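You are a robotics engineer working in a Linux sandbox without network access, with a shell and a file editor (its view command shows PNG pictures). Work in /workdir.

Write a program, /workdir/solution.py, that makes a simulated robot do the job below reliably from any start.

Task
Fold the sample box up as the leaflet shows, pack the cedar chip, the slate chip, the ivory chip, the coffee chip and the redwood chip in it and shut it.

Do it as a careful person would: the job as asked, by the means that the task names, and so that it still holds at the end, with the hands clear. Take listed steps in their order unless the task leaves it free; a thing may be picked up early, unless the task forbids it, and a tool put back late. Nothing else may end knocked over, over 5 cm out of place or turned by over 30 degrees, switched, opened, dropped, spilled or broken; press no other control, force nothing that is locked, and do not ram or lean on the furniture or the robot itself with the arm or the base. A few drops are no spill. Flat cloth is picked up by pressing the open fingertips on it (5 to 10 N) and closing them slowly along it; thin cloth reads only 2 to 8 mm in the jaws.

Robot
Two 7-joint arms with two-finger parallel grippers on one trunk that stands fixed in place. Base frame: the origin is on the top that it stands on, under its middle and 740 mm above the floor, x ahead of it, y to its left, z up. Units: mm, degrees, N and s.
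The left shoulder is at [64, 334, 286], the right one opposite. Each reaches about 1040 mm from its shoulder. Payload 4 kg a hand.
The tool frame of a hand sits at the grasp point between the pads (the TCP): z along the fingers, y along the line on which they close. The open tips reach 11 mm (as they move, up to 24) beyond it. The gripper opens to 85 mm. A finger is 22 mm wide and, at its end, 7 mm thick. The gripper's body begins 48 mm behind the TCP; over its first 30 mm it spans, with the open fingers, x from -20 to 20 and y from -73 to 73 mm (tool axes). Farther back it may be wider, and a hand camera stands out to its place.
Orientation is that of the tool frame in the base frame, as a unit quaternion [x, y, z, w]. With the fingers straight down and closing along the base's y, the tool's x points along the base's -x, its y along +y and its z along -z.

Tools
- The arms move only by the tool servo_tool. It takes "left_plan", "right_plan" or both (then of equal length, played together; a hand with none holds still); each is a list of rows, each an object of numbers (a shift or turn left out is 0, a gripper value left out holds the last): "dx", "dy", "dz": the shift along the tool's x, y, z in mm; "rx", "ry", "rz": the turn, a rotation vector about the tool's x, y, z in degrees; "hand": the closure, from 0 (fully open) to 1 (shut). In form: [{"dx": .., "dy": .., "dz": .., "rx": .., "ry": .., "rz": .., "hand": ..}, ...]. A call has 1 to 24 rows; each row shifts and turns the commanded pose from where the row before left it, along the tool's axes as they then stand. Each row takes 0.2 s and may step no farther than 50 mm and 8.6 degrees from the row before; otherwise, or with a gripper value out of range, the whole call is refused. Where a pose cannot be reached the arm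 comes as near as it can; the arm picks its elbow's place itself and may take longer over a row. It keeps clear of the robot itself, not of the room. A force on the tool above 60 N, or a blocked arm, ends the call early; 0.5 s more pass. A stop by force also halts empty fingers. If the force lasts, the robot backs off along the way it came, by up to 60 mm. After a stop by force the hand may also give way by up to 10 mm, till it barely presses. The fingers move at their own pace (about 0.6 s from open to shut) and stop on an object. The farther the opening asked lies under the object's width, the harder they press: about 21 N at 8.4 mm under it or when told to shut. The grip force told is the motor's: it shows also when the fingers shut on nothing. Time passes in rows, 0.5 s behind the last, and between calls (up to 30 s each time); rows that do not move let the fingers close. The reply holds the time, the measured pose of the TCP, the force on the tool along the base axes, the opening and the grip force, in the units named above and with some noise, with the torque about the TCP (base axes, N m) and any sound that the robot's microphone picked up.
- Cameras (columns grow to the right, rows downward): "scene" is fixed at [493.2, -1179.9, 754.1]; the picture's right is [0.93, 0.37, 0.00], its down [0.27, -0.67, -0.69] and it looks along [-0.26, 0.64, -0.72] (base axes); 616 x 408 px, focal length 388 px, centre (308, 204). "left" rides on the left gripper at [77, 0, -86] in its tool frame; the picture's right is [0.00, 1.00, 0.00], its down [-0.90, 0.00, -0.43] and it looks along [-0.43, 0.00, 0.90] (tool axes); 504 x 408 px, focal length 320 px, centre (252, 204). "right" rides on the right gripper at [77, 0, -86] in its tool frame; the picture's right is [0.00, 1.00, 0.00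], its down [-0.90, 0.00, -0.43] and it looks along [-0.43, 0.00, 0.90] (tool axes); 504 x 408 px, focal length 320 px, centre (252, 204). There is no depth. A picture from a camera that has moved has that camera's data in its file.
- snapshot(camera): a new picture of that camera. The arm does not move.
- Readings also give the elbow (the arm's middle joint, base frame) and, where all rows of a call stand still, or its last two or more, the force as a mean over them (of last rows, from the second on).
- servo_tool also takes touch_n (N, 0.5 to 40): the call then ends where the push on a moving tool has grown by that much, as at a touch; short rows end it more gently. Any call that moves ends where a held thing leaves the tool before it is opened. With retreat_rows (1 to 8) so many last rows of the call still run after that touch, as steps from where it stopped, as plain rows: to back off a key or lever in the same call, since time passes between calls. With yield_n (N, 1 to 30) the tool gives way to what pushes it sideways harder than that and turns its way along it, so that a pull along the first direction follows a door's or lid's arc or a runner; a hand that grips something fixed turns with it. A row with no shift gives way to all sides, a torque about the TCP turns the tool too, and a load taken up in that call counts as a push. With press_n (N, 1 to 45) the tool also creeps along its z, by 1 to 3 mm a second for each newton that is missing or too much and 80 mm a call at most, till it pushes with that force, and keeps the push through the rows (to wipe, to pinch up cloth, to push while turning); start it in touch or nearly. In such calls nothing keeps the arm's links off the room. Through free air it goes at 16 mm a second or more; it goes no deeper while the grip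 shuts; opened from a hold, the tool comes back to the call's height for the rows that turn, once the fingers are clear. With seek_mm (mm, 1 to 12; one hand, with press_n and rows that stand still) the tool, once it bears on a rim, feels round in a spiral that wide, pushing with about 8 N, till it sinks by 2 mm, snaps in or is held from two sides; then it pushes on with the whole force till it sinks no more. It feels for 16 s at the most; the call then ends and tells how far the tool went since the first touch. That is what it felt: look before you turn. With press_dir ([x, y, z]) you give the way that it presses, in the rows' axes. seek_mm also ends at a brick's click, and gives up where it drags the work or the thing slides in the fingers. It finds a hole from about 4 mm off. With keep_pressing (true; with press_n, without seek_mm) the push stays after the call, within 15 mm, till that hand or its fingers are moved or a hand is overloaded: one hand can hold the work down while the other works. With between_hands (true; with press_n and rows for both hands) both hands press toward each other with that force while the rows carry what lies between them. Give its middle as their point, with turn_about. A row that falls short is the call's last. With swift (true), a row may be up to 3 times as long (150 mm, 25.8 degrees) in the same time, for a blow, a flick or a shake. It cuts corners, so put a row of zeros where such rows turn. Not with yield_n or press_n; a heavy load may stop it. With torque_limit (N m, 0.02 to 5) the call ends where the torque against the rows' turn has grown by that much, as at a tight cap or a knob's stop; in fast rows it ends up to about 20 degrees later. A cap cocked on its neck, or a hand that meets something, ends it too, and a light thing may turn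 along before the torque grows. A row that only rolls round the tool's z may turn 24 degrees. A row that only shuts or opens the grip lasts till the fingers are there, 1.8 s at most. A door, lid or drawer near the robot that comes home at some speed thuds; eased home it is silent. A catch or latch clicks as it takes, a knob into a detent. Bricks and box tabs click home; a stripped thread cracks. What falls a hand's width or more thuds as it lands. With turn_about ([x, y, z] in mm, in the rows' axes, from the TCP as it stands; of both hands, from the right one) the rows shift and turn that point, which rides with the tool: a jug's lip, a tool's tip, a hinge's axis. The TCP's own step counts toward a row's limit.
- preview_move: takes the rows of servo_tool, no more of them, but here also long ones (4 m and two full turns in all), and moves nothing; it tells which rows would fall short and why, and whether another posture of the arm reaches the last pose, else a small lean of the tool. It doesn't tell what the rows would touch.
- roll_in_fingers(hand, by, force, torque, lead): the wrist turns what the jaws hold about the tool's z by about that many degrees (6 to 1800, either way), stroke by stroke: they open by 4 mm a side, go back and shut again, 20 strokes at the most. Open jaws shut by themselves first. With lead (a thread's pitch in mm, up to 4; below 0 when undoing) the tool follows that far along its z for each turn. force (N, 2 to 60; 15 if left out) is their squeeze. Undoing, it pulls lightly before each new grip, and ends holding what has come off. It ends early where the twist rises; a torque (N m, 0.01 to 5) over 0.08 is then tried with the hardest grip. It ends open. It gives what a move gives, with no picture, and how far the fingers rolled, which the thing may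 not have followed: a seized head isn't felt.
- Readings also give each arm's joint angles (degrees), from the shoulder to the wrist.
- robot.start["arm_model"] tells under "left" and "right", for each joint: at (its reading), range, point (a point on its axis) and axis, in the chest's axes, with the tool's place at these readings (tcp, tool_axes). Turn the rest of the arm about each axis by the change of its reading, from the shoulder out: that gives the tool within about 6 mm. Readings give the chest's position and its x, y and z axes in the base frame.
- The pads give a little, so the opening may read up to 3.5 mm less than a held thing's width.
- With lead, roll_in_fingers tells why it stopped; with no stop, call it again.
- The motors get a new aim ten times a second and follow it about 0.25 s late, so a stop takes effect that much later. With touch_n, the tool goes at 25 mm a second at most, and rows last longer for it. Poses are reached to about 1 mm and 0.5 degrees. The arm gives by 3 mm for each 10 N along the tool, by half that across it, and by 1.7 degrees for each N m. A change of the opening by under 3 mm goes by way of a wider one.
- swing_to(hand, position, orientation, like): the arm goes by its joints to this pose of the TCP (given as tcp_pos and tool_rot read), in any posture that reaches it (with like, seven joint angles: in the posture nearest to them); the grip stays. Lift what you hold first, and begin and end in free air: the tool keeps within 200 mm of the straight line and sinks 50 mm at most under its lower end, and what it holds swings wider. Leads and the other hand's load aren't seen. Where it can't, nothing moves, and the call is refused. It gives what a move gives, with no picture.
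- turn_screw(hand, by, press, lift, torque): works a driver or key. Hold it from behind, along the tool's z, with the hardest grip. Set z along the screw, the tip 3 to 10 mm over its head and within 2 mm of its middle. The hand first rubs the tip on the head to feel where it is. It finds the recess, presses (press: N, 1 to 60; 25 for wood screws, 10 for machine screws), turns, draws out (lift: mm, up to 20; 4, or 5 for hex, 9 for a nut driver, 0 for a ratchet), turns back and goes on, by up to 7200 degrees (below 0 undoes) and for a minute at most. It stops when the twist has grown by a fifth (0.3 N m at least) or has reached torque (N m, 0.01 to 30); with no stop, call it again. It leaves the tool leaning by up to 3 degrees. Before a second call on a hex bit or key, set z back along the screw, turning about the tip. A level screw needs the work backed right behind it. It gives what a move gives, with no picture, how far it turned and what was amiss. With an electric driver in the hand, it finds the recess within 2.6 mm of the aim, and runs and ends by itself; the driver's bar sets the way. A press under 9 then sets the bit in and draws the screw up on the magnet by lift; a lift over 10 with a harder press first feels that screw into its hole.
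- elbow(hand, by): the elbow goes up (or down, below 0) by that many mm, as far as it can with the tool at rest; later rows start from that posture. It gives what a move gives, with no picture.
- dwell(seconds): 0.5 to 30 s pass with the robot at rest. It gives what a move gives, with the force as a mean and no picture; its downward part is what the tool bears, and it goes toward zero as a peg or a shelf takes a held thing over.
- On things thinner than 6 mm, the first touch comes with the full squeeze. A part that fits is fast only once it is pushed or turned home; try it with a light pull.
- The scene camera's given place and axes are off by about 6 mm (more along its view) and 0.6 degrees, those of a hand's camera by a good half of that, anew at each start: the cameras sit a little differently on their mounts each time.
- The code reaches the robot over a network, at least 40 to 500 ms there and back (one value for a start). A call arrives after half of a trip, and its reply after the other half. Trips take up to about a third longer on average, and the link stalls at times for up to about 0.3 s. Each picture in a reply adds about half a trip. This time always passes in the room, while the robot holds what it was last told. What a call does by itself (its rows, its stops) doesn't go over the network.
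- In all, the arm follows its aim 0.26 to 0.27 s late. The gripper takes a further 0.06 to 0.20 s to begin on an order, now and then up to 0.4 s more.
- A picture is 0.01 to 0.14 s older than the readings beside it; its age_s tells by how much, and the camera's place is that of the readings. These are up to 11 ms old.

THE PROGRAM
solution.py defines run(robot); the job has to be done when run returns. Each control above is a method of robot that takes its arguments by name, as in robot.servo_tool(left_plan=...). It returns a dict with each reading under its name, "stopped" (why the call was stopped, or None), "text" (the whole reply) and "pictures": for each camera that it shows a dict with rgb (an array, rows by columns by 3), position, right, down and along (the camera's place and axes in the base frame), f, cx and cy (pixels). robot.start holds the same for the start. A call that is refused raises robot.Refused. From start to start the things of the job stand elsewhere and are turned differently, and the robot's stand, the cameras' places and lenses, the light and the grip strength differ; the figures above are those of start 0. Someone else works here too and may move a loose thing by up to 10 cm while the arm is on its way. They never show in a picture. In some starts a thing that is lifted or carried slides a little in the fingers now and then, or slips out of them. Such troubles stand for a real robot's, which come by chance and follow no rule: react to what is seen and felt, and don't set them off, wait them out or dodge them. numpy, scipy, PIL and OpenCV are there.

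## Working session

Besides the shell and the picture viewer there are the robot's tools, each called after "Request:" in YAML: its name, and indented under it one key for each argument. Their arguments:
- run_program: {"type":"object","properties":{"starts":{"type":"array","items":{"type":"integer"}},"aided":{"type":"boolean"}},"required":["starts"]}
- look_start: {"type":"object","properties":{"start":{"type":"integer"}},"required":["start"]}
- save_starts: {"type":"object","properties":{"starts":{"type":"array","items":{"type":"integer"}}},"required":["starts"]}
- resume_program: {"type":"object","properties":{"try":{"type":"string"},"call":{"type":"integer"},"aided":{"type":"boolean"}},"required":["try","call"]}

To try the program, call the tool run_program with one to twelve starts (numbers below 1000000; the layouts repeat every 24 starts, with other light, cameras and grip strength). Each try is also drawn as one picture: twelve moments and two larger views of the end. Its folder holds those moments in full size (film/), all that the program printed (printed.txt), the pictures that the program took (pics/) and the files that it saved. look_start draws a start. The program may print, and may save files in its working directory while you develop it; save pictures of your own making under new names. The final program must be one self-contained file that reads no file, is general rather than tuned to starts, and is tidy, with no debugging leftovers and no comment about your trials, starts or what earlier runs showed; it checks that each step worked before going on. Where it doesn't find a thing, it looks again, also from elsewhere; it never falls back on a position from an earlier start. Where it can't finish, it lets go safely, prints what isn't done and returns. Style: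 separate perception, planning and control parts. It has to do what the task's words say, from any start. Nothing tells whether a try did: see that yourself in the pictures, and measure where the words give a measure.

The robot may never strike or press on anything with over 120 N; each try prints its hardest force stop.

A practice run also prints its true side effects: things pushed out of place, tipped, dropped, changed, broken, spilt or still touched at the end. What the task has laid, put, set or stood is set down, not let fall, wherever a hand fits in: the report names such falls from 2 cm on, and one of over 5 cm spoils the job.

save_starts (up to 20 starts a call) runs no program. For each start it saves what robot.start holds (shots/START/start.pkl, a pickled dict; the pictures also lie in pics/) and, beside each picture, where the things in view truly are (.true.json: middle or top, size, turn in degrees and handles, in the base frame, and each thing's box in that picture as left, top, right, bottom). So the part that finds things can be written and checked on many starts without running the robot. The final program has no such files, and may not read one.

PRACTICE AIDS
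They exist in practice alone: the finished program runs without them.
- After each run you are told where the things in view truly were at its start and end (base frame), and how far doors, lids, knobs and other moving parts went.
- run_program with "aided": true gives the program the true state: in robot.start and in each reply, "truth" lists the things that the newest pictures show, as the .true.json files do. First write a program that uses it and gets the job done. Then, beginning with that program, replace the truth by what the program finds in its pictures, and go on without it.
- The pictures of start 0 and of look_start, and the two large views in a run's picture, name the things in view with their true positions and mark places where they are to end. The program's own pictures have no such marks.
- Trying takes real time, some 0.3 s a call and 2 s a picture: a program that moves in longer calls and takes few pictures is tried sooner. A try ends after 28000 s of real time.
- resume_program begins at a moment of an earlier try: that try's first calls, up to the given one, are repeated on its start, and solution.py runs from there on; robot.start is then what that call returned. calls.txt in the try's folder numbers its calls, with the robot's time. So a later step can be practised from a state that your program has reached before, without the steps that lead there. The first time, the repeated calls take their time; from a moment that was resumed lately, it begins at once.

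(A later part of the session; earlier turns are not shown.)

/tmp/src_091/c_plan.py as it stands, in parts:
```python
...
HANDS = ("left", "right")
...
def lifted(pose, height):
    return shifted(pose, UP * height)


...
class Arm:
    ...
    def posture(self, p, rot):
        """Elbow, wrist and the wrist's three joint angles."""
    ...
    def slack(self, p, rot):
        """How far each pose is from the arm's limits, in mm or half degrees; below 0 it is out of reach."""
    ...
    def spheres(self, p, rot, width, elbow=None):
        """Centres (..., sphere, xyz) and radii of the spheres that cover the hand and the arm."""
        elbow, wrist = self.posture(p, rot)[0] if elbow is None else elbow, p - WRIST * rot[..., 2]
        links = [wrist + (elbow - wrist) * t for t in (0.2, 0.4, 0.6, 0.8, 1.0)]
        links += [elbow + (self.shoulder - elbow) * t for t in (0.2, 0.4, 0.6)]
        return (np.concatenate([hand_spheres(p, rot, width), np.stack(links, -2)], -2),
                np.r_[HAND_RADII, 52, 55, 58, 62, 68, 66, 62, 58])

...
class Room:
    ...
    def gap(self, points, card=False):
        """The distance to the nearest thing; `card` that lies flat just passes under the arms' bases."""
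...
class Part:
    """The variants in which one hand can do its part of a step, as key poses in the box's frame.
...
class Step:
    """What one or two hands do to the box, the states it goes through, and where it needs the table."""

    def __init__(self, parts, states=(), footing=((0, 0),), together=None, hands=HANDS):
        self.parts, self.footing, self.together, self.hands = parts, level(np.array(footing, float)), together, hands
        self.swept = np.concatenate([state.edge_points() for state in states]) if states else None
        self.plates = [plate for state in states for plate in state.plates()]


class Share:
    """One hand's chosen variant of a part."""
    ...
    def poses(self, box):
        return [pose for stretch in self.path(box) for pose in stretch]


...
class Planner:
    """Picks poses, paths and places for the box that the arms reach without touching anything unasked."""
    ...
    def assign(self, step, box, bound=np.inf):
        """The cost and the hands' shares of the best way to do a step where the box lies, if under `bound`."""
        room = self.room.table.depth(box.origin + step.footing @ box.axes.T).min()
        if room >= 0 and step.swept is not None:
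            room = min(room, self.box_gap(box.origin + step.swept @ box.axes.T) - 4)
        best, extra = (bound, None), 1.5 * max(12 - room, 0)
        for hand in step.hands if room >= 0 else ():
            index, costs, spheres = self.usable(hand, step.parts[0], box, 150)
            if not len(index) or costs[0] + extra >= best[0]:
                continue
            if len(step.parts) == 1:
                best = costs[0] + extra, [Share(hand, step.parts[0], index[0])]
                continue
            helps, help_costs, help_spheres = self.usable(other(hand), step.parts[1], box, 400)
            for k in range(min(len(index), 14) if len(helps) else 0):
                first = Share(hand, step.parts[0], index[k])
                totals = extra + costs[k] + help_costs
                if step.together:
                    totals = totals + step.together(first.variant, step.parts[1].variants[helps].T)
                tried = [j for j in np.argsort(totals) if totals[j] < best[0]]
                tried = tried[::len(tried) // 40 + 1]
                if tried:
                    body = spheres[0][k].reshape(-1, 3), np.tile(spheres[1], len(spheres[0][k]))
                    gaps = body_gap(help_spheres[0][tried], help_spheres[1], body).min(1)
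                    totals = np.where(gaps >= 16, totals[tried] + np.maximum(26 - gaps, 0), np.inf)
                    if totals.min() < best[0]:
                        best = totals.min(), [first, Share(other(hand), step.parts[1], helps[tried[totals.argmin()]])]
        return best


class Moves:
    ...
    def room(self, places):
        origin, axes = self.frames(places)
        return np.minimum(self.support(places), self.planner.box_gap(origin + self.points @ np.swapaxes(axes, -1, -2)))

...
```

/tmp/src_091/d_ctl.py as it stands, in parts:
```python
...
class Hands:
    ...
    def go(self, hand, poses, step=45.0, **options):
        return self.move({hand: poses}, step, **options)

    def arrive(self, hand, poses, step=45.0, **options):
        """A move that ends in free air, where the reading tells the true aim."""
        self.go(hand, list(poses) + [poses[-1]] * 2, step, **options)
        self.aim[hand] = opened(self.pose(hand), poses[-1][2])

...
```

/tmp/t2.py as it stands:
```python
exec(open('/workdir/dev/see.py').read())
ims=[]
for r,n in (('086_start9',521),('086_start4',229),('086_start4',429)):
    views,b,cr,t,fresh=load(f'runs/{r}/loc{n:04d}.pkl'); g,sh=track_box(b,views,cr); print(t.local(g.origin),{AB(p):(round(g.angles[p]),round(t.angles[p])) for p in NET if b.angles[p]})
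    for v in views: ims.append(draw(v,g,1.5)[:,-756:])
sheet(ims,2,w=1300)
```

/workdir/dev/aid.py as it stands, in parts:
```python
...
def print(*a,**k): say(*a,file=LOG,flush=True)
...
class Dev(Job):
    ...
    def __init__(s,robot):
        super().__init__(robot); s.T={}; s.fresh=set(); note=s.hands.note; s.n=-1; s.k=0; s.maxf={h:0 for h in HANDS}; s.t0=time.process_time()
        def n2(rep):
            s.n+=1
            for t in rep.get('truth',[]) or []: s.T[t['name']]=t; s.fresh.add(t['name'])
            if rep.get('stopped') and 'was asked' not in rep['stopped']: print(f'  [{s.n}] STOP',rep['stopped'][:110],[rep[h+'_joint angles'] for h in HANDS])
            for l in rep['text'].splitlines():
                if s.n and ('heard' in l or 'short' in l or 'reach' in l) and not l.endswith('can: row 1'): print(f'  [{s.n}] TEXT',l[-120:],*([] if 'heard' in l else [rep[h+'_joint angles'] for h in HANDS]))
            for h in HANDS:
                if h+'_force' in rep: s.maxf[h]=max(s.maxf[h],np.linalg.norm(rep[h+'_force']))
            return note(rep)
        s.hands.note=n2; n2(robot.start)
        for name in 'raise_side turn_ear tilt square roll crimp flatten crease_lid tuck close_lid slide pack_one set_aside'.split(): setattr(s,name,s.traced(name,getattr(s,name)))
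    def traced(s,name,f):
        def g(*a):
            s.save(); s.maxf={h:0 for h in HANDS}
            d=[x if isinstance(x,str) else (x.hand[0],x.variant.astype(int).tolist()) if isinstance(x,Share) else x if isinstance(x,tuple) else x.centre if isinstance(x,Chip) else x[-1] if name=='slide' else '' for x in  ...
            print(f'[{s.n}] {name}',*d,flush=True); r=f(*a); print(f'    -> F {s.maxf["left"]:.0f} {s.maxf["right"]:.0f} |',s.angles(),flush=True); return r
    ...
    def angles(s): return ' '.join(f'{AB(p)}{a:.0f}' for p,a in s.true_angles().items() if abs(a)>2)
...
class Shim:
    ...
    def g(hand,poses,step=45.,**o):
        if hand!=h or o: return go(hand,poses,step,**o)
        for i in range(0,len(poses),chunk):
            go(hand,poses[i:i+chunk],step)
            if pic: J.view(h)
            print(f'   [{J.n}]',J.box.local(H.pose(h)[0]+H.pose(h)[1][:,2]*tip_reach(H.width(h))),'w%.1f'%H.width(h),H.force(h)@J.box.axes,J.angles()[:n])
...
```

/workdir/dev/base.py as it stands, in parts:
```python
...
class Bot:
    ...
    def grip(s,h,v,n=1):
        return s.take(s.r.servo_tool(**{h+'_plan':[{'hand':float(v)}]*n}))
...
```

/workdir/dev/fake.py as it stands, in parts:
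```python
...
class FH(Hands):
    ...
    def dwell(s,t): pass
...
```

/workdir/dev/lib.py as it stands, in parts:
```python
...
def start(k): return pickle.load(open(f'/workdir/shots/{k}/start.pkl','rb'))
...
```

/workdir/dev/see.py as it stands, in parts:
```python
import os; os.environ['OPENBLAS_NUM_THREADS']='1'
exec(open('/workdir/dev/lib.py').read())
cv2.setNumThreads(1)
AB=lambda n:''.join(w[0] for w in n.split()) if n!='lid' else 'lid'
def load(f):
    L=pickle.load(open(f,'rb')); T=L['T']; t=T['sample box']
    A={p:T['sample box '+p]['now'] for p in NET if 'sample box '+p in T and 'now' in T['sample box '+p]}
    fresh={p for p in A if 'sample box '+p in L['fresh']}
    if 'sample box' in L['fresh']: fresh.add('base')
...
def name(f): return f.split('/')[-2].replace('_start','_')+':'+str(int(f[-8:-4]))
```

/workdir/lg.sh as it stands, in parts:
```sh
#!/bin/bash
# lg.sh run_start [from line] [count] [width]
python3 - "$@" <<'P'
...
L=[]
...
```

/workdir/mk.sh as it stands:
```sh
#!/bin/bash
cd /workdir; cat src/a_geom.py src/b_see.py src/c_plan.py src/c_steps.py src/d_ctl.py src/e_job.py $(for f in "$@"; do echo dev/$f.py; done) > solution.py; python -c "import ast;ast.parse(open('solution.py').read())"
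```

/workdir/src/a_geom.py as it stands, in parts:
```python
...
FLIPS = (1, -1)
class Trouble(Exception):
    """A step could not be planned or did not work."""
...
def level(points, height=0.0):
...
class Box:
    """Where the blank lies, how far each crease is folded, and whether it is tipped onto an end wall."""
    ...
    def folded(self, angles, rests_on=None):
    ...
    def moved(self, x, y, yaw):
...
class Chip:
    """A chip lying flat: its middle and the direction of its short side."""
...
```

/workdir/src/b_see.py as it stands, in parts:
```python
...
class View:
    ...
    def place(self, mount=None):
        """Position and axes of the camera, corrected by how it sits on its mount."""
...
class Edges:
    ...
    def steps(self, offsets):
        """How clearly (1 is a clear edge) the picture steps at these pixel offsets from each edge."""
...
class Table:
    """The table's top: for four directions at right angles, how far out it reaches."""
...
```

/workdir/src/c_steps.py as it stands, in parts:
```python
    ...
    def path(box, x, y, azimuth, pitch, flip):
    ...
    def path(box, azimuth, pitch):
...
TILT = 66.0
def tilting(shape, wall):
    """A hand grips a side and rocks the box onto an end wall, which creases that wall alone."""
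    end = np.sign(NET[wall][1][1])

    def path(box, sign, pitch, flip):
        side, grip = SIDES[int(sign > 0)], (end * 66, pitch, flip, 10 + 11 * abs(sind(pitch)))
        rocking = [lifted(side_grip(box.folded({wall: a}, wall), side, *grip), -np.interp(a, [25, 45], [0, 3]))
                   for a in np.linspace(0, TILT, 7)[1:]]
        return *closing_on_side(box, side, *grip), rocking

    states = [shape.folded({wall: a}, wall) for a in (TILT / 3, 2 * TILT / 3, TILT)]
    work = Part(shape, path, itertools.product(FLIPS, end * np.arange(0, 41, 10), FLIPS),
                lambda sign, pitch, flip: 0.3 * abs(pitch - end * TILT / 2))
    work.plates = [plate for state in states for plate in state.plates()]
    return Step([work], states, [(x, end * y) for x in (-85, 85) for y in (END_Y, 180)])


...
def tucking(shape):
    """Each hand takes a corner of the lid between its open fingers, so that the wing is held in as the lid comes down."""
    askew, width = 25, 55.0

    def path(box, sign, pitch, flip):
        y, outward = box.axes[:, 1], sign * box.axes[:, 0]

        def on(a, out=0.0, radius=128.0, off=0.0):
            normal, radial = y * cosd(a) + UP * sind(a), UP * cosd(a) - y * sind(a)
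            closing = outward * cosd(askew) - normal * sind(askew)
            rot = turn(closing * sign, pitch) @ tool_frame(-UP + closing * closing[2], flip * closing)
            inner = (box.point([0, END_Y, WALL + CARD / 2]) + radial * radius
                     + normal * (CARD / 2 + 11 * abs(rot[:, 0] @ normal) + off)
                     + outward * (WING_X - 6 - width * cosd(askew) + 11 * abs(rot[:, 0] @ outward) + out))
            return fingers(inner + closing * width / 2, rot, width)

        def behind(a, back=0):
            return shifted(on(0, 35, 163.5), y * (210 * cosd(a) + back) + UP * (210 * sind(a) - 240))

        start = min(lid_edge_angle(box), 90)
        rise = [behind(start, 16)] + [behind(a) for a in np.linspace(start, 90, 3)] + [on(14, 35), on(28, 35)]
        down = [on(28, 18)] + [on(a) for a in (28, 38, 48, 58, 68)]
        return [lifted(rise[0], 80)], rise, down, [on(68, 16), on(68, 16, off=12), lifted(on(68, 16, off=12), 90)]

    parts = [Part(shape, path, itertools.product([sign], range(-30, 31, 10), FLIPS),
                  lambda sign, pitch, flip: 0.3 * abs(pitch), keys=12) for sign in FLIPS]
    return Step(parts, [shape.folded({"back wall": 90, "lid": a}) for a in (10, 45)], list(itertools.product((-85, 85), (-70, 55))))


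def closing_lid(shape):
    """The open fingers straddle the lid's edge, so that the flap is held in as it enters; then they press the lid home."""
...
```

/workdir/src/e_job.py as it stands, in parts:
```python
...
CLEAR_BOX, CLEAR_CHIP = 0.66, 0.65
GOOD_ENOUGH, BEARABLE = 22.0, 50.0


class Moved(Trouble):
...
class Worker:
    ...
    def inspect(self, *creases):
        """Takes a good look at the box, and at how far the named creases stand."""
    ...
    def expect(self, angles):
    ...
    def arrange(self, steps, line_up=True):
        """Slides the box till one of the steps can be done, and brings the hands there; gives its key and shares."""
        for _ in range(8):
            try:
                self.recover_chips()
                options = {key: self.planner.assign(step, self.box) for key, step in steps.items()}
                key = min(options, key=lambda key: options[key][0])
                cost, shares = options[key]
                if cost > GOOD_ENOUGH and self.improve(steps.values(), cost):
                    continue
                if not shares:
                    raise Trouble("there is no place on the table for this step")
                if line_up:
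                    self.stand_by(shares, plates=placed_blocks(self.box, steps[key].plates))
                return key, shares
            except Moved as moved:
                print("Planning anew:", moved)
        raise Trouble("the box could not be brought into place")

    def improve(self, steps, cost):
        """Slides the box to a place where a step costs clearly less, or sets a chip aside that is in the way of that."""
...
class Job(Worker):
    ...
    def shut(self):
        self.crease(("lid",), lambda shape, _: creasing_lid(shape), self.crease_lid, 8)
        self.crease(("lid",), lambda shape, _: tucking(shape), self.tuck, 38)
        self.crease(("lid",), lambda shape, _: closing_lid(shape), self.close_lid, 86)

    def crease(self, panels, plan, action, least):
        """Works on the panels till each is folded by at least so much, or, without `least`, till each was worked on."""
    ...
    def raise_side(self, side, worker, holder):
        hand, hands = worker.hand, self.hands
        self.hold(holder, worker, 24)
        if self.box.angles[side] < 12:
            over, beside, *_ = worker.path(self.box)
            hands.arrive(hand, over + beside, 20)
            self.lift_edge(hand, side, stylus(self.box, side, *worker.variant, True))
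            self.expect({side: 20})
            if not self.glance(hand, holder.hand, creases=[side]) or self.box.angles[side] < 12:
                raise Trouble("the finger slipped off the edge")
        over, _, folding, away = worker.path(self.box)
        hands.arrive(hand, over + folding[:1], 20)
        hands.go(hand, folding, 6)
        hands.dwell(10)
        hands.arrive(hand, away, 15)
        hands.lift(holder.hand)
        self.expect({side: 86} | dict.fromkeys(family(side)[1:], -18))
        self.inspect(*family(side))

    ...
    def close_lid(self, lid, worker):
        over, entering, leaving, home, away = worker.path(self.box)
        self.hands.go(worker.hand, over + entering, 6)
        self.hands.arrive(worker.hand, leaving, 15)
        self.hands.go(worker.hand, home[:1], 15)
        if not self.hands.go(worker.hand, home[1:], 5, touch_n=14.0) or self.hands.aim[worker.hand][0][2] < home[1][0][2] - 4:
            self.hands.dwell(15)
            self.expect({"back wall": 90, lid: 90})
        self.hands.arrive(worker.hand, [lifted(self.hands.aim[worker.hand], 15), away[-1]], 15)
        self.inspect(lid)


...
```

```bash
cd /workdir && cat dev/fake.py; cat dev/t2.py; cat dev/off.py
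```

```text
import os; os.environ['OPENBLAS_NUM_THREADS']='1'
exec(open('/workdir/dev/lib.py').read())
for _f in ('d_ctl','e_job'): exec(compile(open(f'/workdir/src/{_f}.py').read(),_f,'exec'))
ROOMS=pickle.load(open('/workdir/dev/rooms.pkl','rb'))
fit_chip=lambda v,c:(c,1.)
class FR:
    def __init__(s,k): s.start=start(k)
class FH(Hands):
    w=None
    def settle(s,h): pass
    def body(s,h): return s.arms[h].spheres(*s.aim[h])
    def move(s,paths,step=45,holding=False,**o):
        for h,p in paths.items(): s.aim[h]=p[-1]
    def pose(s,h): return s.aim[h] if hasattr(s,'aim') else super().pose(h)
    def width(s,h): return (6.5 if s.aim[h][2]==0 else s.span if s.aim[h][2]==SQUEEZE else s.aim[h][2]) if hasattr(s,'aim') else 85.
    def holds(s,h): return s.aim[h][2]==SQUEEZE
    def dwell(s,t): pass
    def force(s,h): return np.zeros(3)
    def resync(s,h): pass
class Fake(Job):
    def __init__(s,k):
        r=FR(k); super().__init__(r); s.hands=FH(r,s.planner); s.k=k; s.t=time.time(); s.log=[]; s.legs=0; s.hist=[]; s.aside=0; s.costs=[]
    def view(s,c,p=None): return True
    def locate(s,views,creases=()): return True
    def do(s):
        for f in s.stages().values(): f()
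    def lift_edge(s,*a): pass
    def rock_shut(s,*a): s.hands.clicks=2
    def pick(s,h,p,span): s.hands.span=span; super().pick(h,p,span)
    def set_aside(s,c,b):
        old=list(s.planner.chips); super().set_aside(c,b); s.log.append('   aside '+str([c.centre[:2] for c in s.planner.chips if c not in old])); s.aside+=sum(c not in old for c in s.planner.chips)
    def survey(s):
        R=ROOMS[s.k]; s.box=Box(*R['box']); g=lattice((-140,-140,0),(140,140,140),10).reshape(-1,3)
        s.planner.room=Room(s.planner.feet,Leaflet(*R['leaf']),Table(*R['table']),g[np.linalg.norm(g/[120,120,130],axis=1)<1]+[*R['shirt'],0]); s.planner.chips=[Chip(*c) for c in R['chips']]
        while len(s.planner.chips)<5: s.planner.chips.append(Chip((50,-190,10),0))
    def slide(s,grip,places):
        s.legs+=1; s.hist.append(s.box); s.log.append(f'   {grip.hand[0]}{(grip.part.panel or "drag")[0]}>{places[-1].round().astype(int)}'); super().slide(grip,places)
    def arrange(s,steps,**k):
        key,shares=super().arrange(steps,**k); c=s.planner.assign(steps[key],s.box)[0]
        s.costs.append((round(c),''.join(w[0] for w in key.split()) if isinstance(key,str) else 'chip')); s.log.append(f'{key if isinstance(key,str) else "chip"} {c:.0f} {[(x.hand[0],x.variant.astype(int).tolist()) for x in shares]} t={time.time()-s.t:.0f}'); return key,shares
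def one(k):
    import io,contextlib,traceback
    J=Fake(k); out=io.StringIO(); res='ok'
    with contextlib.redirect_stdout(out):
        import signal; signal.signal(signal.SIGALRM,lambda *a:1/0); signal.alarm(200)
        try: J.do()
        except Trouble as e: res='FAIL '+str(e)
        except Exception: res=" | ".join(traceback.format_exc().splitlines()[-3:])
    cv2.imwrite(f'/tmp/fake{k}.png',plan_map(J.planner,J.box,k,J.hist))
    open(f'/tmp/fake{k}.txt','w').write('\n'.join(J.log)+'\n'+out.getvalue())
    print(k,res,'legs',J.legs,'aside',J.aside,'worst',sorted(J.costs)[-3:],'t %.0f'%(time.time()-J.t),'notes',len(out.getvalue().splitlines()),flush=True)
if __name__=='__main__':
    from multiprocessing import Pool
    ks=[int(a) for a in sys.argv[1:]] or range(24)
    Pool(2).map(one,ks,1)
def run(robot):
    J=resume(robot,'091_start6',261); J.CHEAT=False; a,b=('left',[0,0,1,-12]),('right',[0,68,300,24,1])
    st=rolling(J.box.moved(0,0,0)); H=J.hands; rs=J.rock_shut
    def rock(hand,rocking):
        J.rock_shut=rs; J.view(hand); print('jam',H.width(hand),J.angles()); raise Trouble('forced')
    J.rock_shut=rock
    def f():
        try: J.roll('x',share(J,st,0,*a),share(J,st,1,*b))
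        except Trouble as t:
            print(t); J.back_off(); J.inspect(*limb('inner wall')); print('seen',[round(J.box.angles[p]) for p in limb('inner wall')],J.angles())
        verbose(J,'left',chunk=24); 
        J.crease(("inner wall",), lambda shape, _: rolling(shape), J.roll, None)
    guarded(J,f)
import pickle,sys,time; sys.path.insert(0,'/workdir')
from solution import *
class Fake:
    def __init__(s,k): s.start=pickle.load(open(f'/workdir/shots/{k}/start.pkl','rb'))
def dev(k=2):
    D=Dev(Fake(k)); c,y=[-96,-612,133],87; ax=turn(UP,y)
    D.P.blocks=[(np.array(c)-ax[:,1]*21,ax@turn([1,0,0],-30),np.array([215,5,152.]))]
    return D
```

```bash
cd /workdir && for s in 0 1 3 8 13 18 21 23; do echo "== $s"; ./lg.sh 094_start$s 0 999 200 x | grep -E "turn_ear|tilt" | cut -c1-150 | head -7; done
```

```text
== 0
[139] turn_ear left front ear (r [135 0 0]) (l [70 -40 80 33 1]) -> F 20 1 | rs89 rfe-24 rbe-24 ls84 lfe83 lbe-23
[159] turn_ear right front ear (l [270 20 0]) (r [0 0 0 12 1]) -> F 1 19 | rs84 rfe82 rbe-24 ls84 lfe83 lbe-23
[189] tilt front wall (r [1 -10 1]) -> F 1 10 | fw18 rs89 rfe78 rbe-24 ls84 lfe82 lbe-23
[285] turn_ear right back ear (r [0 0 0]) (l [-70 0 0 24 1]) -> F 19 2 | fw90 wt80 iw99 rs90 rfe90 rbe86 ls90 lfe90 lbe-23
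[315] turn_ear left back ear (r [0 0 0]) (l [70 -40 80 12 1]) -> F 20 1 | fw90 wt80 iw99 rs90 rfe90 rbe86 ls90 lfe90 lbe88
[346] tilt back wall (r [-1 30 -1]) -> F 1 4 | fw90 wt80 iw99 bw5 rs90 rfe90 rbe86 ls90 lfe90 lbe79
[374] tilt back wall (r [-1 30 -1]) -> F 2 5 | fw90 wt80 iw99 bw20 rs90 rfe90 rbe86 ls90 lfe90 lbe86
== 1
[189] turn_ear right front ear (r [0 10 135]) (l [0 -40 0 42 1]) -> F 19 1 | rs80 rfe85 rbe-19 ls87 lfe-13 lbe-13
[220] turn_ear left front ear (r [0 0 0]) (l [70 -40 180 33 -1]) -> F 19 2 | rs80 rfe85 rbe-19 ls82 lfe84 lbe-13
[252] tilt front wall (r [-1 -10 1]) -> F 1 6 | fw32 rs80 rfe84 rbe-19 ls88 lfe84 lbe-13
[356] turn_ear left back ear (r [0 0 0]) (l [70 0 80 12 1]) -> F 19 1 | fw90 wt80 iw99 rs90 rfe90 rbe-19 ls90 lfe90 lbe86
[394] turn_ear right back ear (r [0 10 180]) (l [-70 0 0 0 1]) -> F 19 2 | fw90 wt80 iw99 rs90 rfe90 rbe88 ls90 lfe90 lbe86
[426] tilt back wall (r [-1 30 -1]) -> F 1 4 | fw90 wt80 iw99 bw26 rs90 rfe90 rbe87 ls90 lfe90 lbe86
== 3
[207] turn_ear left front ear (l [270 0 0]) (r [70 40 280 12 1]) -> F 2 20 | rs90 rfe-30 rbe-30 ls85 lfe83 lbe-29
[251] turn_ear right front ear (l [0 0 0]) (r [-70 0 320 12 1]) -> F 1 18 | rs84 rfe84 rbe-30 ls90 lfe83 lbe-29
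[289] tilt front wall (l [-1 -10 1])
[378] turn_ear left back ear (r [0 10 225]) (l [0 -40 60 12 1]) -> F 19 2 | fw90 wt81 iw98 rs90 rfe90 rbe-30 ls90 lfe90 lbe87
[393] turn_ear right back ear (r [0 20 225]) (l [-70 -40 0 0 1]) -> F 20 1 | fw90 wt81 iw98 rs90 rfe90 rbe83 ls90 lfe90 lbe87
[424] tilt back wall (r [-1 30 -1]) -> F 2 12 | fw90 wt81 iw98 bw20 rs89 rfe90 rbe82 ls91 lfe90 lbe86
== 8
[134] turn_ear left front ear (l [0 20 270]) (r [70 0 260 12 1]) -> F 2 19 | rs90 rfe-25 rbe-25 ls82 lfe89 lbe-24
[156] turn_ear right front ear (r [0 20 135]) (l [-70 0 20 24 1]) -> F 20 2 | rs82 rfe88 rbe-25 ls82 lfe89 lbe-24
[189] tilt front wall (r [1 -10 1]) -> F 1 6 | fw18 rs89 rfe79 rbe-25 ls82 lfe88 lbe-24
[283] turn_ear right back ear (r [0 10 135]) (l [-70 0 300 12 1]) -> F 20 1 | fw90 wt80 iw99 rs90 rfe90 rbe86 ls90 lfe90 lbe-24
[314] turn_ear left back ear (l [0 10 270]) (r [70 40 220 12 1]) -> F 1 19 | fw90 wt80 iw99 rs90 rfe90 rbe86 ls90 lfe90 lbe93
[342] tilt back wall (r [1 30 -1]) -> F 2 4 | fw90 wt80 iw99 lid-2 rs90 rfe90 rbe76 ls90 lfe90 lbe92
[370] tilt back wall (r [1 30 1]) -> F 1 3 | fw90 wt80 iw99 bw4 rs90 rfe90 rbe78 ls90 lfe90 lbe92
== 13
[140] turn_ear left front ear (l [0 10 270]) (r [70 40 260 12 1]) -> F 1 19 | rs90 rfe-30 rbe-30 ls81 lfe84 lbe-23
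[176] turn_ear right front ear (l [135 0 0]) (r [-70 0 20 12 1]) -> F 1 18 | rs86 rfe84 rbe-30 ls90 lfe84 lbe-23
[208] tilt front wall (r [-1 -10 1]) -> F 1 7 | fw34 rs85 rfe83 rbe-30 ls90 lfe85 lbe-23
[282] turn_ear left back ear (r [90 0 0]) (l [70 -40 60 12 1]) -> F 19 2 | fw90 wt80 iw99 rs90 rfe90 rbe-29 ls90 lfe90 lbe85
[319] turn_ear right back ear (r [0 10 180]) (l [-70 -40 0 0 1]) -> F 19 1 | fw90 wt80 iw99 rs90 rfe90 rbe88 ls90 lfe90 lbe85
[352] tilt back wall (r [-1 30 -1]) -> F 2 6 | fw90 wt80 iw99 bw27 rs90 rfe90 rbe88 ls90 lfe90 lbe85
== 18
[181] turn_ear left front ear (r [0 10 225]) (l [70 -40 80 50 1]) -> F 19 1 | rs88 rfe-16 rbe-16 ls79 lfe84 lbe-18
[214] turn_ear right front ear (r [0 10 135]) (l [-70 0 0 33 1]) -> F 19 1 | rs80 rfe84 rbe-16 ls82 lfe84 lbe-18
[247] tilt front wall (r [1 -10 1]) -> F 1 3 | fw19 rs88 rfe80 rbe-16 ls82 lfe83 lbe-18
[319] turn_ear right back ear (r [180 0 0]) (l [-70 40 0 24 -1]) -> F 20 2 | fw90 wt80 iw99 rs90 rfe90 rbe84 ls90 lfe90 lbe-18
[351] turn_ear left back ear (r [90 0 0]) (l [0 0 80 33 1]) -> F 19 2 | fw90 wt80 iw99 rs90 rfe90 rbe84 ls90 lfe90 lbe85
[382] tilt back wall (r [-1 30 -1]) -> F 2 4 | fw90 wt80 iw99 bw6 rs90 rfe90 rbe84 ls90 lfe90 lbe74
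[408] tilt back wall (r [-1 30 1]) -> F 1 4 | fw90 wt80 iw99 bw6 rs90 rfe90 rbe84 ls90 lfe90 lbe77
== 21
[177] turn_ear right front ear (r [0 10 90]) (l [-70 0 320 12 1]) -> F 19 2 | rs80 rfe85 rbe-13 ls91 lfe-30 lbe-30
[210] turn_ear left front ear (l [90 0 0]) (r [70 0 200 24 1]) -> F 2 17 | rs88 rfe85 rbe-13 ls85 lfe84 lbe-30
[241] tilt front wall (r [1 -10 1]) -> F 1 5 | fw34 rs88 rfe85 rbe-13 ls85 lfe83 lbe-30
[319] turn_ear left back ear (r [0 10 225]) (l [70 -40 60 12 1]) -> F 19 1 | fw89 wt83 iw96 rs89 rfe90 rbe-13 ls90 lfe90 lbe88
[347] turn_ear right back ear (r [0 10 180]) (l [-70 -40 120 12 1]) -> F 20 1 | fw89 wt83 iw96 rs89 rfe90 rbe86 ls90 lfe90 lbe88
[378] tilt back wall (r [-1 30 -1]) -> F 2 4 | fw89 wt83 iw96 bw26 rs89 rfe90 rbe86 ls90 lfe90 lbe88
== 23
[142] turn_ear left front ear (r [0 10 270]) (l [70 -40 80 33 1]) -> F 18 1 | rs90 rfe-30 rbe-30 ls81 lfe85 lbe-20
[174] turn_ear right front ear (r [0 10 90]) (l [-70 -40 340 24 1]) -> F 19 2 | rs84 rfe85 rbe-30 ls81 lfe84 lbe-20
[206] tilt front wall (r [1 -10 1]) -> F 1 6 | fw35 rs90 rfe85 rbe-30 ls81 lfe84 lbe-20
[335] turn_ear right back ear (r [0 0 0]) (l [-70 0 0 24 1]) -> F 20 2 | fw90 wt80 iw99 rs90 rfe87 rbe87 ls89 lfe86 lbe-20
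[364] turn_ear left back ear (r [0 0 0]) (l [70 0 80 42 1]) -> F 18 2 | fw90 wt80 iw99 rs90 rfe87 rbe86 ls90 lfe90 lbe86
[394] tilt back wall (r [-1 30 -1]) -> F 1 6 | fw90 wt80 iw99 bw27 rs90 rfe87 rbe86 ls91 lfe90 lbe86
```

```bash
cd /workdir && cat dev/lib.py; grep -l "box has moved" runs/*/log.txt; grep -h "box shifted" runs/09*/log.txt | awk '{print}' | sort | uniq | head -50; sed -n 1,3p runs/094_start0/calls.txt; sed -n 350,352p runs/094_start0/calls.txt | cut -c1-400
```

```text
import pickle,json,sys,time,os,glob
for _f in ('a_geom','b_see','c_plan','c_steps'): exec(compile(open(f'/workdir/src/{_f}.py').read(),_f,'exec'))
np.set_printoptions(precision=1,suppress=True,linewidth=200)
def start(k): return pickle.load(open(f'/workdir/shots/{k}/start.pkl','rb'))
def truth(k):
    T={}
    for c in ('scene','left','right'):
        t=json.load(open(f'/workdir/shots/{k}/pics/000_{c}.true.json')); t=t if isinstance(t,list) else t['things']
        T|={o['name']:o for o in t}
    return T
def draw(view,box=None,scale=2,rgb=None):
    im=np.exp(np.dstack([view.colours[...,0]-view.colours[...,2]/2-view.colours[...,1]/2,view.colours[...,0],view.colours[...,0]-view.colours[...,2]/2+view.colours[...,1]/2]))-6
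    im=cv2.resize(np.clip(im,0,255).astype(np.uint8),None,fx=scale,fy=scale,interpolation=cv2.INTER_CUBIC)
    if box is not None:
        e=Edges(box,view)
        for uv,o,ev in zip(e.uv,e.outer,e.evidence()): cv2.circle(im,tuple(((uv*scale-.5)*8).astype(int)),9,((0,255,0) if o else (255,255,0)) if ev>0 else (0,0,255) if o else (255,0,255),-1,cv2.LINE_AA,3)
    return im
def load_views(packed,mounts):
    return [View(c,p|{'rgb':cv2.imdecode(p['rgb'],1)},b,mounts) for c,p,b in packed]
def sheet(ims,cols,path='pics/a.png',w=None):
    h=max(i.shape[0] for i in ims); W=max(i.shape[1] for i in ims)
    ims=[np.pad(i,((0,h-i.shape[0]),(0,W-i.shape[1]),(0,0))) for i in ims]; ims+=[ims[0]*0]*(-len(ims)%cols)
    im=np.vstack([np.hstack(ims[i:i+cols]) for i in range(0,len(ims),cols)])
    if w: im=cv2.resize(im,None,fx=w/im.shape[1],fy=w/im.shape[1],interpolation=cv2.INTER_AREA)
    cv2.imwrite(path,im)
def plan_map(P,box,title='',boxes=(),sc=3.):
    flip=box.origin[1]>0; im=np.zeros((int(1500/sc),int(1100/sc),3),np.uint8); x0=-150 if flip else -350; y0=1150 if flip else 420
    px=lambda p:(int((p[0]-x0)/sc),int((y0-p[1])/sc))
    g=lattice((x0,y0-1500,10),(x0+1100,y0,10),sc)[:,::-1,0]; d=P.room.gap(g).T[:im.shape[0],:im.shape[1]]; im[d<0]=(0,90,0)
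    tb=P.room.table; cv2.polylines(im,[np.array([px(np.linalg.solve(tb.normals[[i,(i+1)%4]],tb.reaches[[i,(i+1)%4]])) for i in range(4)])],True,(0,0,255),1)
    for b,c in [(x,(120,70,40)) for x in boxes]+[(box,(60,150,230))]:
        for n in NET: cv2.polylines(im,[np.array([px(p) for p in b.point(level(NET[n][3]),n)])],True,c,1)
    for c in P.chips: cv2.polylines(im,[np.array([px(c.centre+c.axes@(CHIP/2*[a,b,0])) for a,b in ((1,1),(1,-1),(-1,-1),(-1,1))])],True,(255,255,255),1)
    cv2.putText(im,str(title),(5,20),0,.6,(0,255,255),2); return im
  [101] box shifted [ -5.4 -45.4] -1
  [103] box shifted [  1.  -13.9] -0
  [106] box shifted [19.7  2.9] 1
  [112] box shifted [-12.2  -3. ] 0
  [115] box shifted [-7.8 -3.4] -0
  [126] box shifted [-10.3   0.4] 1
  [126] box shifted [14.9 -2.9] -1
  [127] box shifted [-9.5  0.6] 0
  [127] box shifted [18.3  3.6] 1
  [134] box shifted [-10.1  -1.3] 0
  [141] box shifted [-41.1 -78.4] 2
  [150] box shifted [-17.9 -21.6] 3
  [165] box shifted [-8.7 -0.2] 1
  [172] box shifted [ 8.  -1.6] 0
  [226] box shifted [ 1.2 -8.5] -0
  [273] box shifted [ -0.7 -15.2] -1
  [278] box shifted [ 0.3 28.2] 1
  [282] box shifted [-1.6 27.3] -0
  [292] box shifted [ 2.  -8.2] 0
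  [292] box shifted [2.5 8. ] 1
  [302] box shifted [-16.2   4.6] 4
  [305] box shifted [-11.4   2.7] 2
  [326] box shifted [-13.1  14.5] 0
  [353] box shifted [-15.6  12.9] -1
  [362] box shifted [-1.8 24.6] -3
  [491] box shifted [-1.1  8. ] -1
  [522] box shifted [-9.6 -0.8] 1
  [576] box shifted [ 1.8 -8. ] 0
  [57] box shifted [-8.9 -2.6] -0
  [588] box shifted [  1.1 -13.1] 0
  [592] box shifted [  1.7 -12. ] 0
  [596] box shifted [  1.9 -12. ] 0
  [602] box shifted [  2.4 -19.6] 0
  [605] box shifted [  2.2 -19.6] 0
  [612] box shifted [  3.8 -18.4] 0
  [61] box shifted [-21.3   1.1] 1
  [620] box shifted [  2.9 -25. ] -0
  [623] box shifted [  2.9 -24.9] -0
  [627] box shifted [  3.9 -22.9] -0
  [634] box shifted [  2.4 -28.4] -0
  [637] box shifted [  2.6 -28.4] -1
  [63] box shifted [-15.5  26.5] -0
  [643] box shifted [  7.8 -20.7] -1
  [651] box shifted [  1.3 -33. ] -1
  [669] box shifted [3.8 3.7] 4
  [688] box shifted [ 13.8 -11.9] 1
  [705] box shifted [3.3 3.9] 4
  [70] box shifted [-21.7  20.5] -0
  [70] box shifted [15.   0.3] -1
  [74] box shifted [-16.4  -4. ] 1
1 7.3 s swing_to
2 12.7 s servo_tool
3 13.9 s servo_tool
350 779.2 s servo_tool
351 780.9 s elbow
352 782.1 s servo_tool
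```

```bash
cd /workdir && grep -B3 -A1 -E "\[141\] box shifted \[-41|\[101\] box shifted \[ -5.4" runs/09*/log.txt | cut -c1-170; cat > dev/q1.py <<'E'
exec(open('/workdir/dev/lib.py').read())
def load(name,n):
    d='/workdir/runs/'+name; k=int(name.split('start')[1])%24; P=Planner(start(k)); R=pickle.load(open(d+'/room.pkl','rb')); r=P.room
    r.field,r.flat_field=R['room'][:2]; r.table=Table(*R['room'][2:]); S=pickle.load(open(f'{d}/state{n}.pkl','rb')); P.chips=[Chip(*c) for c in S['chips']]
    return P,Box(*S['box'])
if __name__=='__main__':
  for s,n in ((0,677),(8,772),(13,648),(21,659),(23,695),(1,756),(3,686),(18,725)):
    P,b=load(f'094_start{s}',n); st=closing_lid(b.moved(0,0,0)); c,sh=P.assign(st,b)
    print(s,b.origin,round(b.yaw),round(c,1),sh and (sh[0].hand,sh[0].variant),len(st.parts[0].costs))
    part=st.parts[0]
    for h in HANDS:
        arm=P.arms[h]; p,rot=b.origin+part.poses[0]@b.axes.T,b.axes@part.poses[1]; sl=arm.slack(p,rot).min(1); ce,ra=arm.spheres(p,rot,part.poses[2]); g=(P.room.gap(ce)-ra).min((1,2))-10
        k=np.argmax(np.minimum(sl,g)); _,w,a=arm.posture(p[k],rot[k])
        print('   ',h,part.variants[k],'slack %.0f gap %.0f'%(sl[k],g[k]),'span',np.linalg.norm(w-arm.shoulder,axis=-1).round()[[0,-2]],'bend',a[1].max().round(),'roll',a[2][0].round())
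E
python dev/q1.py
```

```text
runs/091_start9/log.txt-[110] set_aside [ 371.8 -292.     9.5] 
runs/091_start9/log.txt-    -> F 2 2 | 
runs/091_start9/log.txt-[128] slide ('r', [330, 15]) [ 390.8 -307.2  163.2]
runs/091_start9/log.txt:  [141] box shifted [-41.1 -78.4] 2
runs/091_start9/log.txt-    -> F 1 8 | 
--
runs/094_start18/log.txt-Trying the left side again: the fingers did not get the chip
runs/094_start18/log.txt-  [86-91] seek [ 282.5 -330.8    9.5] 1 missing 0 [1, 1, 1, 2, 1]
runs/094_start18/log.txt-[91] slide ('r', [330, 0]) [ 337.9 -530.3  179. ]
runs/094_start18/log.txt:  [101] box shifted [ -5.4 -45.4] -1
runs/094_start18/log.txt-    -> F 2 9 | 
0 [ 237.1 -242.2    0. ] 296 26.7 ('left', array([-30., -20.,   1.])) 42
    left [-30. -20.   1.] slack 11 gap 4 span [539. 489.] bend 50.0 roll 145.0
    right [-30. -30.   1.] slack -32 gap 13 span [288. 234.] bend 71.0 roll -9.0
8 [ 242.5 -250.2    0. ] 297 30.1 ('left', array([-30., -30.,   1.])) 42
    left [-30. -30.   1.] slack 4 gap 4 span [498. 450.] bend 38.0 roll 129.0
    right [30. 30.  1.] slack -23 gap 18 span [298. 246.] bend 71.0 roll -171.0
13 [ 259. -275.    0.] 292 35.7 ('left', array([-30., -30.,   1.])) 42
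    left [-30. -30.   1.] slack 0 gap 3 span [506. 461.] bend 35.0 roll 139.0
    right [30. 30. -1.] slack -10 gap 32 span [306. 256.] bend 71.0 roll 8.0
21 [ 253.2 -314.3    0. ] 281 inf None 42
    left [-30. -30.   1.] slack -6 gap -6 span [513. 477.] bend 30.0 roll 158.0
    right [30. 30. -1.] slack -16 gap 25 span [298. 249.] bend 72.0 roll 6.0
23 [ 269.2 -281.7    0. ] 292 35.1 ('right', array([30., 30., -1.])) 42
    left [-30. -30.   1.] slack -0 gap 5 span [511. 468.] bend 34.0 roll 141.0
    right [30. 30. -1.] slack 1 gap 31 span [313. 267.] bend 71.0 roll 9.0
1 [ 326.1 -398.8    0. ] 300 6.0 ('right', array([ 0., 20., -1.])) 42
    left [-30. -20.   1.] slack 15 gap -1 span [703. 663.] bend 73.0 roll 157.0
    right [-30.  30.  -1.] slack 31 gap 29 span [388. 350.] bend 77.0 roll 4.0
3 [ 285.8 -360.9    0. ] 296 9.0 ('right', array([30., 20., -1.])) 42
    left [ 30. -20.   1.] slack 12 gap -9 span [706. 669.] bend 73.0 roll 160.0
    right [30. 30. -1.] slack 31 gap 28 span [382. 344.] bend 77.0 roll 3.0
18 [ 319.2 -349.6    0. ] 299 6.0 ('right', array([ 0., 20., -1.])) 42
    left [ 30. -20.   1.] slack 10 gap 18 span [708. 670.] bend 74.0 roll 160.0
    right [ 0. 30. -1.] slack 30 gap 29 span [379. 340.] bend 75.0 roll 6.0
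```

```bash
cd /workdir && python - <<'E'
import re
def sub(f,a,b):
    t=open(f).read(); assert t.count(a)==1,(f,a,t.count(a)); open(f,'w').write(t.replace(a,b))
P='src/c_plan.py'; S='src/c_steps.py'; J='src/e_job.py'
sub(P,'''    """What one or two hands do to the box, the states it goes through, and where it needs the table."""

    def __init__(self, parts, states=(), footing=((0, 0),), together=None, hands=HANDS):
        self.parts, self.footing, self.together, self.hands = parts, level(np.array(footing, float)), together, hands
''','''    """What one or two hands do to the box, the states it goes through, and where it needs the table.

    `together` rates the two hands' variants as a pair; `then` is a step that has to follow at the same place.
    """

    def __init__(self, parts, states=(), footing=((0, 0),), together=None, hands=HANDS, then=None):
        self.parts, self.together, self.hands, self.then = parts, together, hands, then
        self.footing = level(np.array(footing, float))
''')
sub(P,'''        best, extra = (bound, None), 1.5 * max(12 - room, 0)
        for hand in step.hands if room >= 0 else ():
''','''        best, extra = (bound, None), 1.5 * max(12 - room, 0) if room >= 0 else np.inf
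        if step.then and extra < bound:
            extra += self.assign(step.then, box, bound)[0]
        for hand in step.hands if extra < bound else ():
''')
sub(S,'''    return Step(parts, [shape.folded({"back wall": 90, "lid": a}) for a in (10, 45)], list(itertools.product((-85, 85), (-70, 55))))
''','''    states = [shape.folded({"back wall": 90, "lid": a}) for a in (10, 45, 66)]
    return Step(parts, states[:2], list(itertools.product((-85, 85), (-70, 55))), then=closing_lid(states[2]))
''')
sub(S,'''    work = Part(shape, path, itertools.product(FLIPS, end * np.arange(0, 41, 10), FLIPS),
                lambda sign, pitch, flip: 0.3 * abs(pitch - end * TILT / 2))
''','''    work = Part(shape, path, itertools.product(FLIPS, end * np.array([0, 10, 20]), FLIPS),
                lambda sign, pitch, flip: abs(pitch - 8 * end))
''')
sub(S,'''    """A hand grips a side and rocks the box onto an end wall, which creases that wall alone."""
''','''    """A hand grips a side and rocks the box onto an end wall, which creases that wall alone.

    The fingers stand close to the ear, which stops the side from pivoting far in a weak grip.
    """
''')
sub(J,'''                if cost > GOOD_ENOUGH and self.improve(steps.values(), cost):
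''','''                if cost > GOOD_ENOUGH and self.box.angles["lid"] < LID_DOWN and self.improve(steps.values(), cost):
''')
sub(J,'''GOOD_ENOUGH, BEARABLE = 22.0, 50.0
''','''GOOD_ENOUGH, BEARABLE = 22.0, 50.0
LID_DOWN = 38.0  # from this angle on, the lid covers the sides by which the box is slid
''')
sub(J,'''self.tuck, 38)
        self.crease(("lid",), lambda shape, _: closing_lid(shape), self.close_lid, 86)''','''self.tuck, LID_DOWN)
        self.crease(("lid",), lambda shape, _: closing_lid(shape), self.close_lid, None)''')
sub(J,'''        over, entering, leaving, home, away = worker.path(self.box)
        self.hands.go(worker.hand, over + entering, 6)
        self.hands.arrive(worker.hand, leaving, 15)
        self.hands.go(worker.hand, home[:1], 15)
        if not self.hands.go(worker.hand, home[1:], 5, touch_n=14.0) or self.hands.aim[worker.hand][0][2] < home[1][0][2] - 4:
            self.hands.dwell(15)
            self.expect({"back wall": 90, lid: 90})
        self.hands.arrive(worker.hand, [lifted(self.hands.aim[worker.hand], 15), away[-1]], 15)
        self.inspect(lid)
''','''        hand, hands = worker.hand, self.hands
        over, entering, leaving, home, away = worker.path(self.box)
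        hands.go(hand, over + entering, 6)
        hands.arrive(hand, leaving, 15)
        hands.go(hand, home[:1], 15)
        if hands.go(hand, home[1:], 5, touch_n=14.0) and hands.aim[hand][0][2] > home[1][0][2] - 4:
            raise Trouble("the flap does not go in")
        hands.dwell(15)
        hands.arrive(hand, [lifted(hands.aim[hand], 15), away[-1]], 15)
        self.expect({"back wall": 90, lid: 90})
        self.inspect(lid)
        if self.box.angles[lid] < 86:
            raise Trouble("the lid does not stay down")
''')
E
cat dev/mem.sh; free -m; nproc; (time python dev/fake.py 0 8 13 21 23 4) 2>&1 | tail -12
```

```text
#!/bin/bash
               total        used        free      shared  buff/cache   available
Mem:            3984         364        3524          13         338        3620
Swap:              0           0           0
2
8 ok legs 13 aside 0 worst [(27, 'rfe'), (38, 'iw'), (61, 'ls')] t 37 notes 0
0 ok legs 11 aside 0 worst [(32, 'ls'), (33, 'rs'), (34, 'iw')] t 41 notes 0
13 ok legs 10 aside 0 worst [(20, 'chip'), (30, 'ls'), (52, 'rs')] t 30 notes 0
21 ok legs 11 aside 0 worst [(23, 'ls'), (27, 'rbe'), (60, 'rs')] t 30 notes 0
23 ok legs 13 aside 0 worst [(28, 'rs'), (33, 'ls'), (40, 'iw')] t 37 notes 0
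4 ok legs 14 aside 4 worst [(44, 'lfe'), (53, 'ls'), (63, 'rs')] t 72 notes 0

real	2m23.953s
user	3m50.756s
sys	0m14.159s
```

```bash
cd /workdir && sort -k2 -n /tmp/mem2.txt | tail -2; sort -k4 -n /tmp/mem2.txt | tail -1; du -sh runs; df -h /workdir | tail -1; sed -i "s/print(f'    -> F {s.maxf\[\"left\"\]:.0f} {s.maxf\[\"right\"\]:.0f} |'/print(f'    -> F {s.maxf[\"left\"]:.0f} {s.maxf[\"right\"]:.0f} G{s.grip:.0f} |'/; s/s.maxf={h:0 for h in HANDS}; s.t0/s.maxf={h:0 for h in HANDS}; s.grip=0; s.t0/; s/            return note(rep)/            s.grip=max(s.grip,*[rep.get(h+'_gripper_force',0) for h in HANDS]); return note(rep)/; s/s.save(); s.maxf={h:0 for h in HANDS}/s.save(); s.grip=0; s.maxf={h:0 for h in HANDS}/" dev/aid.py && grep -n "grip" dev/aid.py | cut -c1-160; ./mk.sh aid
```

```text
08:22:01 2094 1890 1.41
08:16:50 2137 1847 2.19
08:15:30 1708 2276 4.75
2.9G	runs
/dev/vda        252G  4.4G   77G   6% /
10:        super().__init__(robot); s.T={}; s.fresh=set(); note=s.hands.note; s.n=-1; s.k=0; s.maxf={h:0 for h in HANDS}; s.grip=0; s.t0=time.process_time()
19:            s.grip=max(s.grip,*[rep.get(h+'_gripper_force',0) for h in HANDS]); return note(rep)
24:            s.save(); s.grip=0; s.maxf={h:0 for h in HANDS}
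26:            print(f'[{s.n}] {name}',*d,flush=True); r=f(*a); print(f'    -> F {s.maxf["left"]:.0f} {s.maxf["right"]:.0f} G{s.grip:.0f} |',s.angles(),flush=Tr
```

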